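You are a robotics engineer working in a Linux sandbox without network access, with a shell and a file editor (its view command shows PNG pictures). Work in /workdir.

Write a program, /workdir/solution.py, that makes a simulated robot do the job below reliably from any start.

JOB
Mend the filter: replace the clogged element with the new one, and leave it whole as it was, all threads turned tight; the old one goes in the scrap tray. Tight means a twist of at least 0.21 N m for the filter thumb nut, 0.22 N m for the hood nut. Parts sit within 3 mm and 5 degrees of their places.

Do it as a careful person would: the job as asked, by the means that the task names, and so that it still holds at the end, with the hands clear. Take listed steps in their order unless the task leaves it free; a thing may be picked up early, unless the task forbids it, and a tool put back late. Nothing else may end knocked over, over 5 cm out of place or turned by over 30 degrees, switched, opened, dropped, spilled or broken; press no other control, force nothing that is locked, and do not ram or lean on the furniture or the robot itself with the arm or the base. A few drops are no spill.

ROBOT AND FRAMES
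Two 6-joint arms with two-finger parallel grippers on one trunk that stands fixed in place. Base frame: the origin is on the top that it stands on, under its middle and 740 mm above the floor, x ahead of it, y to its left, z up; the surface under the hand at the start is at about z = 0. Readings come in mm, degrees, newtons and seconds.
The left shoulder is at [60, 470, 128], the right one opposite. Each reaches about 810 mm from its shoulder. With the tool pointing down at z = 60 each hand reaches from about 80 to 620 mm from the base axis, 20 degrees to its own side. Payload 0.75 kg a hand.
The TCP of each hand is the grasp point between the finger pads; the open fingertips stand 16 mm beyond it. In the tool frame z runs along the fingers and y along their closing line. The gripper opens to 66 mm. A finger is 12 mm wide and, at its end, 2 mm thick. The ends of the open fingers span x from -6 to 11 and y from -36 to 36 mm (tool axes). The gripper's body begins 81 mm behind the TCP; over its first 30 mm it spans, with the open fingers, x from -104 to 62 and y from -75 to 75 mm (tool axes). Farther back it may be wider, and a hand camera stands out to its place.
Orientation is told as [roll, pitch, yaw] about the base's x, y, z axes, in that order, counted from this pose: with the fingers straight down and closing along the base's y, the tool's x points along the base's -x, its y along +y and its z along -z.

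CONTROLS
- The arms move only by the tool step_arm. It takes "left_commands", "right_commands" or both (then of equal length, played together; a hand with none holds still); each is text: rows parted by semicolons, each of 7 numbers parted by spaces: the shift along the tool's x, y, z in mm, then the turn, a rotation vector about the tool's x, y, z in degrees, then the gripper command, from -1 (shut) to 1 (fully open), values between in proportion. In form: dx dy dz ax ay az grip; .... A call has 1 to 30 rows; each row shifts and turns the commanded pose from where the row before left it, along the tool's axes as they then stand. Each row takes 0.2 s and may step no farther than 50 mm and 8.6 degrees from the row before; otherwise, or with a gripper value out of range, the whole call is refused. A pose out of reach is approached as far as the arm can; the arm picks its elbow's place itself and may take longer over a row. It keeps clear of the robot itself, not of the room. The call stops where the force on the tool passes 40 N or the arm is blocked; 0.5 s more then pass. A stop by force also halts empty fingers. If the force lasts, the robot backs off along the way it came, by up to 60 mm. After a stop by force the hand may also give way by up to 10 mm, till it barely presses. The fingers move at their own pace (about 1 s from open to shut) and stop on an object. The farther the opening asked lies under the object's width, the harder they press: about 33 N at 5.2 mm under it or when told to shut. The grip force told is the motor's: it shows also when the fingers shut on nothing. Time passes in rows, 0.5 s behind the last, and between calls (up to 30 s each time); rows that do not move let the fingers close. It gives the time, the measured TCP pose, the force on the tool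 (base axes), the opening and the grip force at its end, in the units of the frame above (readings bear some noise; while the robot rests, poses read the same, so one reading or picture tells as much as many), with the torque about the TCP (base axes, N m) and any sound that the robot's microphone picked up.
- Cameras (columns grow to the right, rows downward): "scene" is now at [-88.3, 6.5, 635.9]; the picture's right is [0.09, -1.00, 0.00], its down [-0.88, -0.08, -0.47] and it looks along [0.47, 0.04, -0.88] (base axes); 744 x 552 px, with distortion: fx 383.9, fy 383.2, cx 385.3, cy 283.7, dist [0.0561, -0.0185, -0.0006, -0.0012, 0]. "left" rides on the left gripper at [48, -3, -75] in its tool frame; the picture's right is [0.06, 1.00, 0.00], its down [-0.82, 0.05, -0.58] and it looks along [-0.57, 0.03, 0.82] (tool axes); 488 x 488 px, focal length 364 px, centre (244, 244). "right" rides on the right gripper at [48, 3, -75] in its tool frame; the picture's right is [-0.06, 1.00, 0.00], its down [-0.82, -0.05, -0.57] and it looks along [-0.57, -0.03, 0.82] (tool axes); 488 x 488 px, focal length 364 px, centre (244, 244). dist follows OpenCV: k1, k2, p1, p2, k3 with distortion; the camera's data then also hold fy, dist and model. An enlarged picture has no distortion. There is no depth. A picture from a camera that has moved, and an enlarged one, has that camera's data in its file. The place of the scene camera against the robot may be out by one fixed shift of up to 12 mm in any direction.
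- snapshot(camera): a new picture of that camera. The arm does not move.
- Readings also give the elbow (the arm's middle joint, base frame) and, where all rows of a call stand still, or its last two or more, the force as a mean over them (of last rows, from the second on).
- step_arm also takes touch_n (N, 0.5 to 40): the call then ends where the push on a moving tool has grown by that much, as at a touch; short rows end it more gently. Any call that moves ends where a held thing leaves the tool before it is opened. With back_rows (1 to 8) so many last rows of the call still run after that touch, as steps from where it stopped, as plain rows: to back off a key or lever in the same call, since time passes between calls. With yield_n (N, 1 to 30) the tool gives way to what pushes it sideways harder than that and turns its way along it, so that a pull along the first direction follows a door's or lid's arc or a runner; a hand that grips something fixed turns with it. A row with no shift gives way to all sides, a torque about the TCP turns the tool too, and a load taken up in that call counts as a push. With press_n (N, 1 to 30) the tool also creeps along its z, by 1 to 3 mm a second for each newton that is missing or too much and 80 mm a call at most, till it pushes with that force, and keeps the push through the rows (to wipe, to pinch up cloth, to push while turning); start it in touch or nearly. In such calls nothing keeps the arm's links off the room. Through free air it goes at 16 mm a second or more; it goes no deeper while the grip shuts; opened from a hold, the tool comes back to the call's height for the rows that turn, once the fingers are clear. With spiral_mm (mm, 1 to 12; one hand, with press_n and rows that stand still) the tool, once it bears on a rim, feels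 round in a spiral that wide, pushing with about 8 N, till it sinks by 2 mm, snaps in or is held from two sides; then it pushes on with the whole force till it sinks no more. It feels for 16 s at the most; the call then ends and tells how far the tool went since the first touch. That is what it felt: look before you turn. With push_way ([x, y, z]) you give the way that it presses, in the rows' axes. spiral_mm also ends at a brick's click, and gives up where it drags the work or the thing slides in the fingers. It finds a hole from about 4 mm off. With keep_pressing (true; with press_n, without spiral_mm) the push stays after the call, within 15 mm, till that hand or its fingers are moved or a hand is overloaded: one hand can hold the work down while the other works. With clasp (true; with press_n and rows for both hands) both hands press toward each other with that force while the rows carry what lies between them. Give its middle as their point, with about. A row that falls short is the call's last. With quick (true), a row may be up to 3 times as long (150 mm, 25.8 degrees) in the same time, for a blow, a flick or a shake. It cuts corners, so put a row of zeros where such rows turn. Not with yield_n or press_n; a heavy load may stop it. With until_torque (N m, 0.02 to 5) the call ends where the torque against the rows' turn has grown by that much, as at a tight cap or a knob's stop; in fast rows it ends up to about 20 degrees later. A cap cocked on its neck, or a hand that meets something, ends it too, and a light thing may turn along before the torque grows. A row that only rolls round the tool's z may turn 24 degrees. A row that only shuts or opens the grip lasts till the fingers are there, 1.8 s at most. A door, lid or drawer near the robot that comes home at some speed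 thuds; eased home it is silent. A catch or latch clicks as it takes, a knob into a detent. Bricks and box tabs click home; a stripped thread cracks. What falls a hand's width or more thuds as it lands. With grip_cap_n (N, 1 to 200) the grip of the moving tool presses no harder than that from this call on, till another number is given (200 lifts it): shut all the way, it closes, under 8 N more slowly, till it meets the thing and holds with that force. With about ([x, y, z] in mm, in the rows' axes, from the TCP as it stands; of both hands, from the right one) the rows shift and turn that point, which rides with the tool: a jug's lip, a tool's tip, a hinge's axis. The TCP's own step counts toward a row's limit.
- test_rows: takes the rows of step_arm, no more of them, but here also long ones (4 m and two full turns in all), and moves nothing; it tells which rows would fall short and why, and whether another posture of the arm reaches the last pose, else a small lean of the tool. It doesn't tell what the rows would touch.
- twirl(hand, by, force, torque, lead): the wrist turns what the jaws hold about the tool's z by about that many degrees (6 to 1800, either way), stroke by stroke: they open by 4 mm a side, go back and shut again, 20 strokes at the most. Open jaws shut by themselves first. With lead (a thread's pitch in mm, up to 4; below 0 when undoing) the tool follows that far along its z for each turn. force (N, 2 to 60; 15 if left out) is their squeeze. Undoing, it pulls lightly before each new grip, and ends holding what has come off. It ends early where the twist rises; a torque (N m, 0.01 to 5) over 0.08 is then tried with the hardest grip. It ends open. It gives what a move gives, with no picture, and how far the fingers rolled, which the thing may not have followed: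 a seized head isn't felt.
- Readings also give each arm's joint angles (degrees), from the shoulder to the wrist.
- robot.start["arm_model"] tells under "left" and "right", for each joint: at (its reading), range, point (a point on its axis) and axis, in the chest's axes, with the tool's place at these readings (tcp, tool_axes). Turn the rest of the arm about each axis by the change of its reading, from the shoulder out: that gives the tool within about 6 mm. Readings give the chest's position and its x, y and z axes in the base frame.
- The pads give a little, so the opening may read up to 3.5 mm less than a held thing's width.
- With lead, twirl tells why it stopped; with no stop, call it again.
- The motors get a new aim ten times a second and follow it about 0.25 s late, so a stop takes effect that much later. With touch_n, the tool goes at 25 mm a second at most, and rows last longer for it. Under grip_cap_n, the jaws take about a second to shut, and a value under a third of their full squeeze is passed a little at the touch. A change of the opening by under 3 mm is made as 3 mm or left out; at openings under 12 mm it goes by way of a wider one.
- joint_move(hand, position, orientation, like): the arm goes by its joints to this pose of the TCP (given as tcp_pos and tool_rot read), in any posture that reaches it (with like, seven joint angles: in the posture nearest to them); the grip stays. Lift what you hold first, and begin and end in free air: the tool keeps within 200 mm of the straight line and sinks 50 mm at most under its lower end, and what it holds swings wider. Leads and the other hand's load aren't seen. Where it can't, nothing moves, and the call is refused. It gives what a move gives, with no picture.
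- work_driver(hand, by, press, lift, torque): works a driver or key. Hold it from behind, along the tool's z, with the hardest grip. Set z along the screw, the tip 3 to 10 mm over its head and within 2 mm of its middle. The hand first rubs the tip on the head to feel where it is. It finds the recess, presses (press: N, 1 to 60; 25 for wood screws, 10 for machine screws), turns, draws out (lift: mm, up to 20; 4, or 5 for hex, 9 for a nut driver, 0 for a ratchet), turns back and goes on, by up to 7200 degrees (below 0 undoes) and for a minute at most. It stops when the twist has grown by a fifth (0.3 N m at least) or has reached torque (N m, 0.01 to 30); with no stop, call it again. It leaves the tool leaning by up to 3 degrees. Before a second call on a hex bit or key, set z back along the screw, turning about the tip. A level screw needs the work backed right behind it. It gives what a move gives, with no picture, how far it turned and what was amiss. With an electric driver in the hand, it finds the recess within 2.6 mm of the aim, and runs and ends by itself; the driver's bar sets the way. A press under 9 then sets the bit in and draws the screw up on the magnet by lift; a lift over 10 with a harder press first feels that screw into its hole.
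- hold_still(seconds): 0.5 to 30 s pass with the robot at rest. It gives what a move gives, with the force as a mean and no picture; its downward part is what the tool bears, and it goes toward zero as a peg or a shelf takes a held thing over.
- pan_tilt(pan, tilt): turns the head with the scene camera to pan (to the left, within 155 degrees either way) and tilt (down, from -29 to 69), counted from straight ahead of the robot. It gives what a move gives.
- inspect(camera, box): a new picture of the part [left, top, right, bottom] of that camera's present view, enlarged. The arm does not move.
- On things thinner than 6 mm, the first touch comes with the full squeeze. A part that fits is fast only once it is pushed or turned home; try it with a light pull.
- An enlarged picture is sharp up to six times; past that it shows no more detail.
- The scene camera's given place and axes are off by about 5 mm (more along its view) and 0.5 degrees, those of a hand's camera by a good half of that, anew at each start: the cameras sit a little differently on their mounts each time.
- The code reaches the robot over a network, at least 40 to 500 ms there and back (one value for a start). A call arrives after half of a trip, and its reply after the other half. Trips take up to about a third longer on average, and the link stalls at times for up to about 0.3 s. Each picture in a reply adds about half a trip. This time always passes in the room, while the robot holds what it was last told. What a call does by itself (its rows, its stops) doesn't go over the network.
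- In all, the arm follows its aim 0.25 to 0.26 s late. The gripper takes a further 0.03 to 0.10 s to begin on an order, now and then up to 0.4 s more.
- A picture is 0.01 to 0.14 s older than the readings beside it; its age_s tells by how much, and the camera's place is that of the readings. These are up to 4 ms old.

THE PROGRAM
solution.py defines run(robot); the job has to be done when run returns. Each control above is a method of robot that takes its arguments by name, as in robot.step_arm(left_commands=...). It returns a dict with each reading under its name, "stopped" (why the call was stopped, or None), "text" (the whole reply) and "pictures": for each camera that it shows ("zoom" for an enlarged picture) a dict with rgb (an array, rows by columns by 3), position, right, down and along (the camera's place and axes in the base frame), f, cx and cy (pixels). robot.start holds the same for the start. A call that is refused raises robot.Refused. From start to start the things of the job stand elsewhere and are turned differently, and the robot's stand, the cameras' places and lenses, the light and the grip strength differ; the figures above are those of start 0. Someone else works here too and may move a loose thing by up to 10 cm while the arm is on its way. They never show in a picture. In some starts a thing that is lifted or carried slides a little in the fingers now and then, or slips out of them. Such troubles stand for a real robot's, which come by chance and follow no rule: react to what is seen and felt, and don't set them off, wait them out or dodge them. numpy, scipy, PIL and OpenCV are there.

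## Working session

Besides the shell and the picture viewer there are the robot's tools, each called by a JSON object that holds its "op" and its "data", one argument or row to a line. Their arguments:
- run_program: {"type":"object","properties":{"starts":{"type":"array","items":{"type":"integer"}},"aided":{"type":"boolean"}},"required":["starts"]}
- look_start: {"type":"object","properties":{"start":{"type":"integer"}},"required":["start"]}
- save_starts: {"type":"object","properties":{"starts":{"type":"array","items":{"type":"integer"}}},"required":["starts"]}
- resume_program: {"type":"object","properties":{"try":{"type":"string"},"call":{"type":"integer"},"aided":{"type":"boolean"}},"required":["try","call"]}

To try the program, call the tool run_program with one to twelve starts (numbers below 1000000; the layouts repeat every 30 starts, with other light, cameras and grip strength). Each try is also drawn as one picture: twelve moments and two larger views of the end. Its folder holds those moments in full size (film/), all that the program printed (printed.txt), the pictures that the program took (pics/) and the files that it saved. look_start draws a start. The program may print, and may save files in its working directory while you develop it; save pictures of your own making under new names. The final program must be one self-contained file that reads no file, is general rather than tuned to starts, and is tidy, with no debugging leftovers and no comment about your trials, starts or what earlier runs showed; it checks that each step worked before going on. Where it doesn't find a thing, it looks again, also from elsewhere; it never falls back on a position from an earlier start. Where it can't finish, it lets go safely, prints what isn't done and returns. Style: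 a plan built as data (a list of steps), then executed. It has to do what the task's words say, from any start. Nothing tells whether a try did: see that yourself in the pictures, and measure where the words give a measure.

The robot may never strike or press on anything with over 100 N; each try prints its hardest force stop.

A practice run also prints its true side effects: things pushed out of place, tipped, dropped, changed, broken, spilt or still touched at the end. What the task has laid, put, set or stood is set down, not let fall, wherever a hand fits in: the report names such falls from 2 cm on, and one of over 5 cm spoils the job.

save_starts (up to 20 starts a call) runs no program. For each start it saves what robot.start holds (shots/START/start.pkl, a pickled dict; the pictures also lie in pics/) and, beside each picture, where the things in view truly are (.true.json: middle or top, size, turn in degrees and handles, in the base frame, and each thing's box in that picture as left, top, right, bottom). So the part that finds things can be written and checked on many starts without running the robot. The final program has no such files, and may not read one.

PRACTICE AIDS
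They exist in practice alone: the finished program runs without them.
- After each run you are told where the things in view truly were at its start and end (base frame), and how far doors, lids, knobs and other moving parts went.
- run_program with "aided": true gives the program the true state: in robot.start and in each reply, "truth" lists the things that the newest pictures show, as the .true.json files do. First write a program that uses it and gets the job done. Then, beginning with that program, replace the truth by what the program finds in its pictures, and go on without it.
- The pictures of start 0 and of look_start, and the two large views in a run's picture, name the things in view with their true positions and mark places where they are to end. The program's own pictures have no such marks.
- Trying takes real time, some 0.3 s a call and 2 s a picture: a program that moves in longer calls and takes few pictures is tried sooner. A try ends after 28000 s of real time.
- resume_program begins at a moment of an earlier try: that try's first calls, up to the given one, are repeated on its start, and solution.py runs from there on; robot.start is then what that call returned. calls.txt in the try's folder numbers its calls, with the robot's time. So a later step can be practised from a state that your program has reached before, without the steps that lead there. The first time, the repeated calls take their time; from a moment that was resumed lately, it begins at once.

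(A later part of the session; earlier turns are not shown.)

View /tmp/v.png

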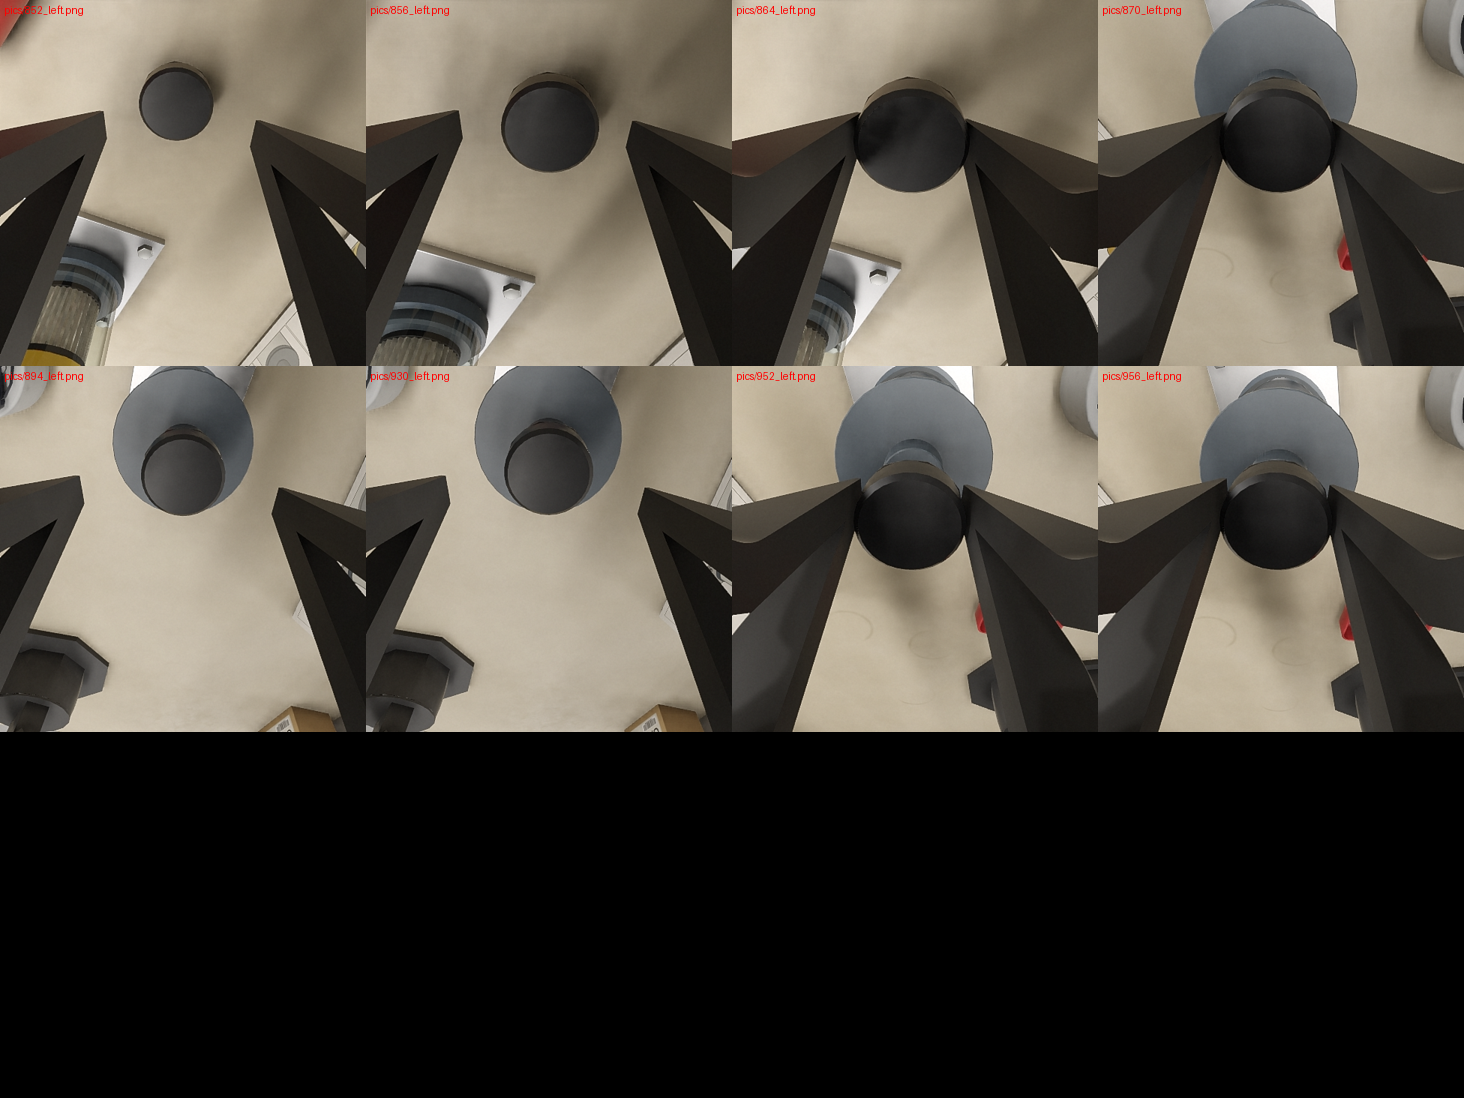

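{"op": "run_program", "data": {
  "starts": [242,243,244,245,246,247,248,249,250,251,252,253]
}}

```text
start 242: the program ran to its end; ended at 1556 s after 883 calls; force stops 0; side effects: none; picture: runs/060_start242/film.png
truly, at the start (base frame, mm): new element middle [376.0, 14.0, 23.0], turned -8.0 degrees; baffle disc middle [270.0, -50.0, 78.0], turned -90.0 degrees; charcoal cartridge middle [270.0, -50.0, 92.0], turned -90.0 degrees; filter hood middle [270.0, -50.0, 85.0], turned -90.0 degrees; hood nut middle [270.0, -50.0, 160.0], turned -90.0 degrees; clogged element middle [270.0, -50.0, 51.0], turned -90.0 degrees; scrap tray top [147.0, 75.0, 4.0], turned -90.0 degrees; scrap tray middle [147.0, 75.0, 15.0], turned -90.0 degrees; filter leaflet middle [615.0, -62.0, 133.0], turned -97.0 degrees
truly, at the end (base frame, mm): new element middle [271.0, -50.0, 51.0], turned 6.0 degrees; baffle disc middle [269.0, -50.0, 78.0], turned -89.0 degrees; charcoal cartridge middle [270.0, -50.0, 92.0], turned -90.0 degrees; clamp disc middle [270.0, -49.0, 106.0], turned -90.0 degrees; filter hood middle [269.0, -50.0, 85.0], turned -93.0 degrees; filter thumb nut middle [270.0, -50.0, 118.0], turned 3.0 degrees; hood nut middle [270.0, -50.0, 160.0], turned -23.0 degrees; clogged element middle [144.0, 75.0, 27.0], turned -72.0 degrees; scrap tray top [147.0, 76.0, 4.0], turned -90.0 degrees
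The filter is mended.

start 243: the program ran to its end; ended at 2026 s after 1047 calls; force stops 1, the hardest at 40 N; side effects: none; picture: runs/060_start243/film.png
truly, at the start (base frame, mm): new element middle [164.0, -207.0, 23.0], turned 103.0 degrees; baffle disc middle [220.0, 0.0, 78.0], turned -90.0 degrees; charcoal cartridge middle [220.0, 0.0, 92.0], turned -90.0 degrees; filter hood middle [220.0, 0.0, 85.0], turned -90.0 degrees; hood nut middle [220.0, 0.0, 160.0], turned -90.0 degrees; clogged element middle [220.0, 0.0, 51.0], turned -90.0 degrees; scrap tray top [227.0, 161.0, 4.0], turned -92.0 degrees; filter leaflet middle [441.0, -137.0, 133.0], turned -102.0 degrees; scrap tray middle [227.0, 161.0, 15.0], turned -92.0 degrees
truly, at the end (base frame, mm): new element middle [220.0, 0.0, 51.0], turned 30.0 degrees; baffle disc middle [220.0, 0.0, 78.0], turned -90.0 degrees; charcoal cartridge middle [219.0, 0.0, 92.0], turned -88.0 degrees; filter hood middle [220.0, 0.0, 85.0], turned -88.0 degrees; hood nut middle [220.0, 0.0, 160.0], turned -29.0 degrees; clogged element middle [224.0, 160.0, 27.0], turned -49.0 degrees; scrap tray top [228.0, 160.0, 4.0], turned -92.0 degrees
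Trouble: the left arm was stopped (stopped in row 19 (left hand): the held thing left the tool; the commanded pose is now the measured one).
Trouble: the hood nut sits askew in the fingers.
Trouble: the left arm was stopped (stopped in row 1 (left hand): the force on the tool passed its limit at 40 N (the readings are from after the stop); the commanded pose is now the measured one).
The filter is mended.

start 244: the program ran to its end; ended at 1705 s after 895 calls; force stops 0; side effects: none; picture: runs/060_start244/film.png
truly, at the start (base frame, mm): new element middle [357.0, -164.0, 23.0], turned -147.0 degrees; baffle disc middle [270.0, -50.0, 78.0], turned -90.0 degrees; charcoal cartridge middle [270.0, -50.0, 92.0], turned -90.0 degrees; filter hood middle [270.0, -50.0, 85.0], turned -90.0 degrees; hood nut middle [270.0, -50.0, 160.0], turned -90.0 degrees; clogged element middle [270.0, -50.0, 51.0], turned -90.0 degrees; scrap tray top [141.0, 169.0, 4.0], turned -117.0 degrees; scrap tray middle [141.0, 169.0, 15.0], turned -117.0 degrees; filter leaflet middle [571.0, -181.0, 133.0], turned -100.0 degrees
truly, at the end (base frame, mm): new element middle [270.0, -49.0, 51.0], turned -155.0 degrees; baffle disc middle [270.0, -50.0, 78.0], turned -70.0 degrees; charcoal cartridge middle [270.0, -51.0, 92.0], turned -92.0 degrees; filter hood middle [271.0, -50.0, 85.0], turned -89.0 degrees; hood nut middle [270.0, -50.0, 160.0], turned -25.0 degrees; clogged element middle [141.0, 163.0, 27.0], turned -46.0 degrees; scrap tray top [142.0, 168.0, 4.0], turned -117.0 degrees
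Trouble: the baffle disc is not where it was.
The filter is mended.

start 245: the program ran to its end; ended at 1986 s after 885 calls; force stops 0; side effects: none; picture: runs/060_start245/film.png
truly, at the start (base frame, mm): new element middle [261.0, -258.0, 23.0], turned 143.0 degrees; baffle disc middle [270.0, -50.0, 78.0], turned -90.0 degrees; charcoal cartridge middle [270.0, -50.0, 92.0], turned -90.0 degrees; filter hood middle [270.0, -50.0, 85.0], turned -90.0 degrees; hood nut middle [270.0, -50.0, 160.0], turned -90.0 degrees; clogged element middle [270.0, -50.0, 51.0], turned -90.0 degrees; scrap tray top [257.0, 208.0, 4.0], turned -73.0 degrees; scrap tray middle [257.0, 208.0, 15.0], turned -73.0 degrees; filter leaflet middle [589.0, 25.0, 133.0], turned -78.0 degrees
truly, at the end (base frame, mm): new element middle [270.0, -49.0, 51.0], turned 83.0 degrees; baffle disc middle [270.0, -50.0, 78.0], turned -91.0 degrees; charcoal cartridge middle [269.0, -50.0, 92.0], turned -94.0 degrees; filter hood middle [270.0, -50.0, 85.0], turned -92.0 degrees; hood nut middle [270.0, -50.0, 160.0], turned -41.0 degrees; clogged element middle [256.0, 202.0, 27.0], turned -25.0 degrees; scrap tray top [259.0, 207.0, 4.0], turned -73.0 degrees; scrap tray middle [259.0, 207.0, 15.0], turned -73.0 degrees
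Trouble: the charcoal cartridge is not where it was.
The filter is mended.

start 246: the program ran to its end; ended at 1703 s after 867 calls; force stops 0; side effects: none; picture: runs/060_start246/film.png
truly, at the start (base frame, mm): new element middle [130.0, -123.0, 23.0], turned -63.0 degrees; baffle disc middle [220.0, 0.0, 78.0], turned -90.0 degrees; charcoal cartridge middle [220.0, 0.0, 92.0], turned -90.0 degrees; filter hood middle [220.0, 0.0, 85.0], turned -90.0 degrees; hood nut middle [220.0, 0.0, 160.0], turned -90.0 degrees; clogged element middle [220.0, 0.0, 51.0], turned -90.0 degrees; scrap tray top [291.0, 161.0, 4.0], turned -80.0 degrees; scrap tray middle [291.0, 161.0, 15.0], turned -80.0 degrees; filter leaflet middle [565.0, 94.0, 133.0], turned -74.0 degrees
truly, at the end (base frame, mm): new element middle [219.0, 1.0, 51.0], turned -94.0 degrees; baffle disc middle [220.0, 1.0, 78.0], turned -92.0 degrees; charcoal cartridge middle [221.0, 0.0, 92.0], turned -91.0 degrees; filter hood middle [220.0, 1.0, 85.0], turned -91.0 degrees; hood nut middle [220.0, 0.0, 160.0], turned -47.0 degrees; clogged element middle [289.0, 156.0, 27.0], turned -47.0 degrees; scrap tray top [292.0, 160.0, 4.0], turned -80.0 degrees
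The filter is mended.

start 247: the program ran to its end; ended at 1745 s after 946 calls; force stops 0; side effects: none; picture: runs/060_start247/film.png
truly, at the start (base frame, mm): new element middle [123.0, -226.0, 23.0], turned -30.0 degrees; baffle disc middle [170.0, -50.0, 78.0], turned -90.0 degrees; charcoal cartridge middle [170.0, -50.0, 92.0], turned -90.0 degrees; filter hood middle [170.0, -50.0, 85.0], turned -90.0 degrees; hood nut middle [170.0, -50.0, 160.0], turned -90.0 degrees; clogged element middle [170.0, -50.0, 51.0], turned -90.0 degrees; scrap tray top [274.0, 130.0, 4.0], turned -84.0 degrees; filter leaflet middle [494.0, 13.0, 133.0], turned -99.0 degrees
truly, at the end (base frame, mm): new element middle [170.0, -49.0, 51.0], turned -123.0 degrees; baffle disc middle [169.0, -50.0, 78.0], turned -90.0 degrees; charcoal cartridge middle [170.0, -49.0, 92.0], turned -90.0 degrees; filter hood middle [169.0, -50.0, 85.0], turned -89.0 degrees; hood nut middle [170.0, -50.0, 160.0], turned -22.0 degrees; clogged element middle [270.0, 131.0, 27.0], turned -20.0 degrees; scrap tray top [274.0, 130.0, 4.0], turned -84.0 degrees; gasket carton middle [600.0, -600.0, 35.0], turned -95.0 degrees
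Trouble: the left arm was stopped (stopped in row 8 (left hand): the held thing left the tool; the commanded pose is now the measured one).
Trouble: the filter thumb nut is not where it was.
The filter is mended.

start 248: the program ran to its end; ended at 1562 s after 821 calls; force stops 0; side effects: none; picture: runs/060_start248/film.png
truly, at the start (base frame, mm): new element middle [475.0, -133.0, 23.0], turned 47.0 degrees; baffle disc middle [270.0, -50.0, 78.0], turned -90.0 degrees; charcoal cartridge middle [270.0, -50.0, 92.0], turned -90.0 degrees; filter hood middle [270.0, -50.0, 85.0], turned -90.0 degrees; hood nut middle [270.0, -50.0, 160.0], turned -90.0 degrees; clogged element middle [270.0, -50.0, 51.0], turned -90.0 degrees; scrap tray top [285.0, 178.0, 4.0], turned -87.0 degrees; scrap tray middle [285.0, 178.0, 15.0], turned -87.0 degrees
truly, at the end (base frame, mm): new element middle [270.0, -49.0, 51.0], turned 71.0 degrees; baffle disc middle [270.0, -49.0, 78.0], turned -90.0 degrees; charcoal cartridge middle [270.0, -50.0, 92.0], turned -92.0 degrees; filter hood middle [270.0, -50.0, 85.0], turned -93.0 degrees; hood nut middle [270.0, -50.0, 160.0], turned -53.0 degrees; clogged element middle [282.0, 172.0, 27.0], turned -50.0 degrees; scrap tray top [286.0, 177.0, 4.0], turned -87.0 degrees
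The filter is mended.

start 249: the program ran to its end; ended at 1721 s after 866 calls; force stops 0; side effects: none; picture: runs/060_start249/film.png
truly, at the start (base frame, mm): new element middle [121.0, -171.0, 23.0], turned 83.0 degrees; baffle disc middle [220.0, 0.0, 78.0], turned -90.0 degrees; charcoal cartridge middle [220.0, 0.0, 92.0], turned -90.0 degrees; filter hood middle [220.0, 0.0, 85.0], turned -90.0 degrees; hood nut middle [220.0, 0.0, 160.0], turned -90.0 degrees; clogged element middle [220.0, 0.0, 51.0], turned -90.0 degrees; scrap tray top [240.0, 219.0, 4.0], turned -88.0 degrees; filter leaflet middle [476.0, -93.0, 133.0], turned -84.0 degrees; scrap tray middle [240.0, 219.0, 15.0], turned -88.0 degrees
truly, at the end (base frame, mm): new element middle [220.0, 1.0, 51.0], turned 0.0 degrees; baffle disc middle [220.0, 1.0, 78.0], turned -141.0 degrees; charcoal cartridge middle [220.0, 1.0, 92.0], turned -92.0 degrees; filter hood middle [220.0, 1.0, 85.0], turned -92.0 degrees; hood nut middle [220.0, 0.0, 160.0], turned -23.0 degrees; clogged element middle [239.0, 216.0, 27.0], turned -23.0 degrees; scrap tray top [242.0, 218.0, 4.0], turned -88.0 degrees; scrap tray middle [242.0, 218.0, 15.0], turned -88.0 degrees
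The filter is mended.

start 250: the program ran to its end; ended at 1754 s after 829 calls; force stops 0; side effects: none; picture: runs/060_start250/film.png
truly, at the start (base frame, mm): new element middle [296.0, -173.0, 23.0], turned 78.0 degrees; baffle disc middle [270.0, -50.0, 78.0], turned -90.0 degrees; charcoal cartridge middle [270.0, -50.0, 92.0], turned -90.0 degrees; filter hood middle [270.0, -50.0, 85.0], turned -90.0 degrees; hood nut middle [270.0, -50.0, 160.0], turned -90.0 degrees; clogged element middle [270.0, -50.0, 51.0], turned -90.0 degrees; scrap tray top [336.0, 160.0, 4.0], turned -99.0 degrees; scrap tray middle [336.0, 160.0, 15.0], turned -99.0 degrees; filter leaflet middle [606.0, 64.0, 133.0], turned -108.0 degrees
truly, at the end (base frame, mm): new element middle [270.0, -49.0, 51.0], turned 64.0 degrees; baffle disc middle [270.0, -50.0, 78.0], turned -90.0 degrees; charcoal cartridge middle [270.0, -50.0, 92.0], turned -139.0 degrees; filter hood middle [270.0, -50.0, 85.0], turned -96.0 degrees; hood nut middle [270.0, -50.0, 160.0], turned -27.0 degrees; clogged element middle [329.0, 155.0, 27.0], turned -45.0 degrees; scrap tray top [337.0, 159.0, 4.0], turned -99.0 degrees
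The filter is mended.

start 251: the program ran to its end; ended at 1699 s after 863 calls; force stops 0; side effects: none; picture: runs/060_start251/film.png
truly, at the start (base frame, mm): new element middle [104.0, -137.0, 23.0], turned 62.0 degrees; baffle disc middle [270.0, -50.0, 78.0], turned -90.0 degrees; charcoal cartridge middle [270.0, -50.0, 92.0], turned -90.0 degrees; filter hood middle [270.0, -50.0, 85.0], turned -90.0 degrees; hood nut middle [270.0, -50.0, 160.0], turned -90.0 degrees; clogged element middle [270.0, -50.0, 51.0], turned -90.0 degrees; scrap tray top [329.0, 183.0, 4.0], turned -59.0 degrees; filter leaflet middle [542.0, -157.0, 133.0], turned -88.0 degrees; scrap tray middle [329.0, 183.0, 15.0], turned -59.0 degrees
truly, at the end (base frame, mm): new element middle [270.0, -49.0, 51.0], turned -11.0 degrees; baffle disc middle [269.0, -50.0, 78.0], turned -88.0 degrees; charcoal cartridge middle [270.0, -49.0, 92.0], turned -114.0 degrees; filter hood middle [270.0, -49.0, 85.0], turned -93.0 degrees; hood nut middle [270.0, -50.0, 160.0], turned -25.0 degrees; clogged element middle [324.0, 179.0, 27.0], turned -42.0 degrees; scrap tray top [329.0, 182.0, 4.0], turned -59.0 degrees
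Trouble: the left arm was stopped (stopped in row 11 (left hand): the held thing left the tool; the commanded pose is now the measured one).
The filter is mended.

start 252: the program ran to its end; ended at 2165 s after 980 calls; force stops 1, the hardest at 40 N; side effects: none; picture: runs/060_start252/film.png
truly, at the start (base frame, mm): new element middle [127.0, 39.0, 23.0], turned -80.0 degrees; baffle disc middle [270.0, 0.0, 78.0], turned -90.0 degrees; charcoal cartridge middle [270.0, 0.0, 92.0], turned -90.0 degrees; filter hood middle [270.0, 0.0, 85.0], turned -90.0 degrees; hood nut middle [270.0, 0.0, 160.0], turned -90.0 degrees; clogged element middle [270.0, 0.0, 51.0], turned -90.0 degrees; scrap tray top [310.0, 245.0, 4.0], turned -103.0 degrees; scrap tray middle [310.0, 245.0, 15.0], turned -103.0 degrees; filter leaflet middle [533.0, 76.0, 133.0], turned -97.0 degrees
truly, at the end (base frame, mm): new element middle [269.0, 1.0, 51.0], turned -97.0 degrees; baffle disc middle [269.0, 0.0, 78.0], turned -91.0 degrees; charcoal cartridge middle [269.0, 0.0, 92.0], turned -98.0 degrees; filter hood middle [270.0, 1.0, 85.0], turned -92.0 degrees; hood nut middle [270.0, 0.0, 160.0], turned -35.0 degrees; clogged element middle [307.0, 237.0, 27.0], turned -17.0 degrees; scrap tray top [312.0, 244.0, 4.0], turned -103.0 degrees; scrap tray middle [312.0, 244.0, 15.0], turned -103.0 degrees
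Trouble: the fingers missed the clamp disc.
The filter is mended.

start 253: the program ran to its end; ended at 2053 s after 1013 calls; force stops 0; side effects: none; picture: runs/060_start253/film.png
truly, at the start (base frame, mm): new element middle [184.0, 143.0, 23.0], turned -177.0 degrees; baffle disc middle [270.0, 50.0, 78.0], turned -90.0 degrees; charcoal cartridge middle [270.0, 50.0, 92.0], turned -90.0 degrees; filter hood middle [270.0, 50.0, 85.0], turned -90.0 degrees; hood nut middle [270.0, 50.0, 160.0], turned -90.0 degrees; clogged element middle [270.0, 50.0, 51.0], turned -90.0 degrees; scrap tray top [239.0, 273.0, 4.0], turned -67.0 degrees; scrap tray middle [239.0, 273.0, 15.0], turned -67.0 degrees; filter leaflet middle [509.0, 173.0, 133.0], turned -104.0 degrees
truly, at the end (base frame, mm): new element middle [269.0, 50.0, 51.0], turned 113.0 degrees; baffle disc middle [270.0, 51.0, 78.0], turned -82.0 degrees; charcoal cartridge middle [270.0, 50.0, 92.0], turned -88.0 degrees; filter hood middle [270.0, 50.0, 85.0], turned -178.0 degrees; hood nut middle [270.0, 50.0, 160.0], turned -53.0 degrees; clogged element middle [237.0, 273.0, 27.0], turned 25.0 degrees; scrap tray top [239.0, 273.0, 4.0], turned -67.0 degrees; scrap tray middle [239.0, 273.0, 15.0], turned -67.0 degrees
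Trouble: the filter thumb nut sits askew in the fingers.
Trouble: the left arm was stopped (stopped in row 5 (left hand): the held thing left the tool; the commanded pose is now the measured one).
The filter is mended.
```

```bash
cd /workdir && md5sum solution.py && python3 -m py_compile solution.py && echo compiled && wc -l solution.py && grep -nE "open\(|pickle|truth|imwrite|\.save\(|np\.load" solution.py | head
```

```text
7feae8b468aeef24544e0226828cbdea  solution.py
compiled
1761 solution.py
```

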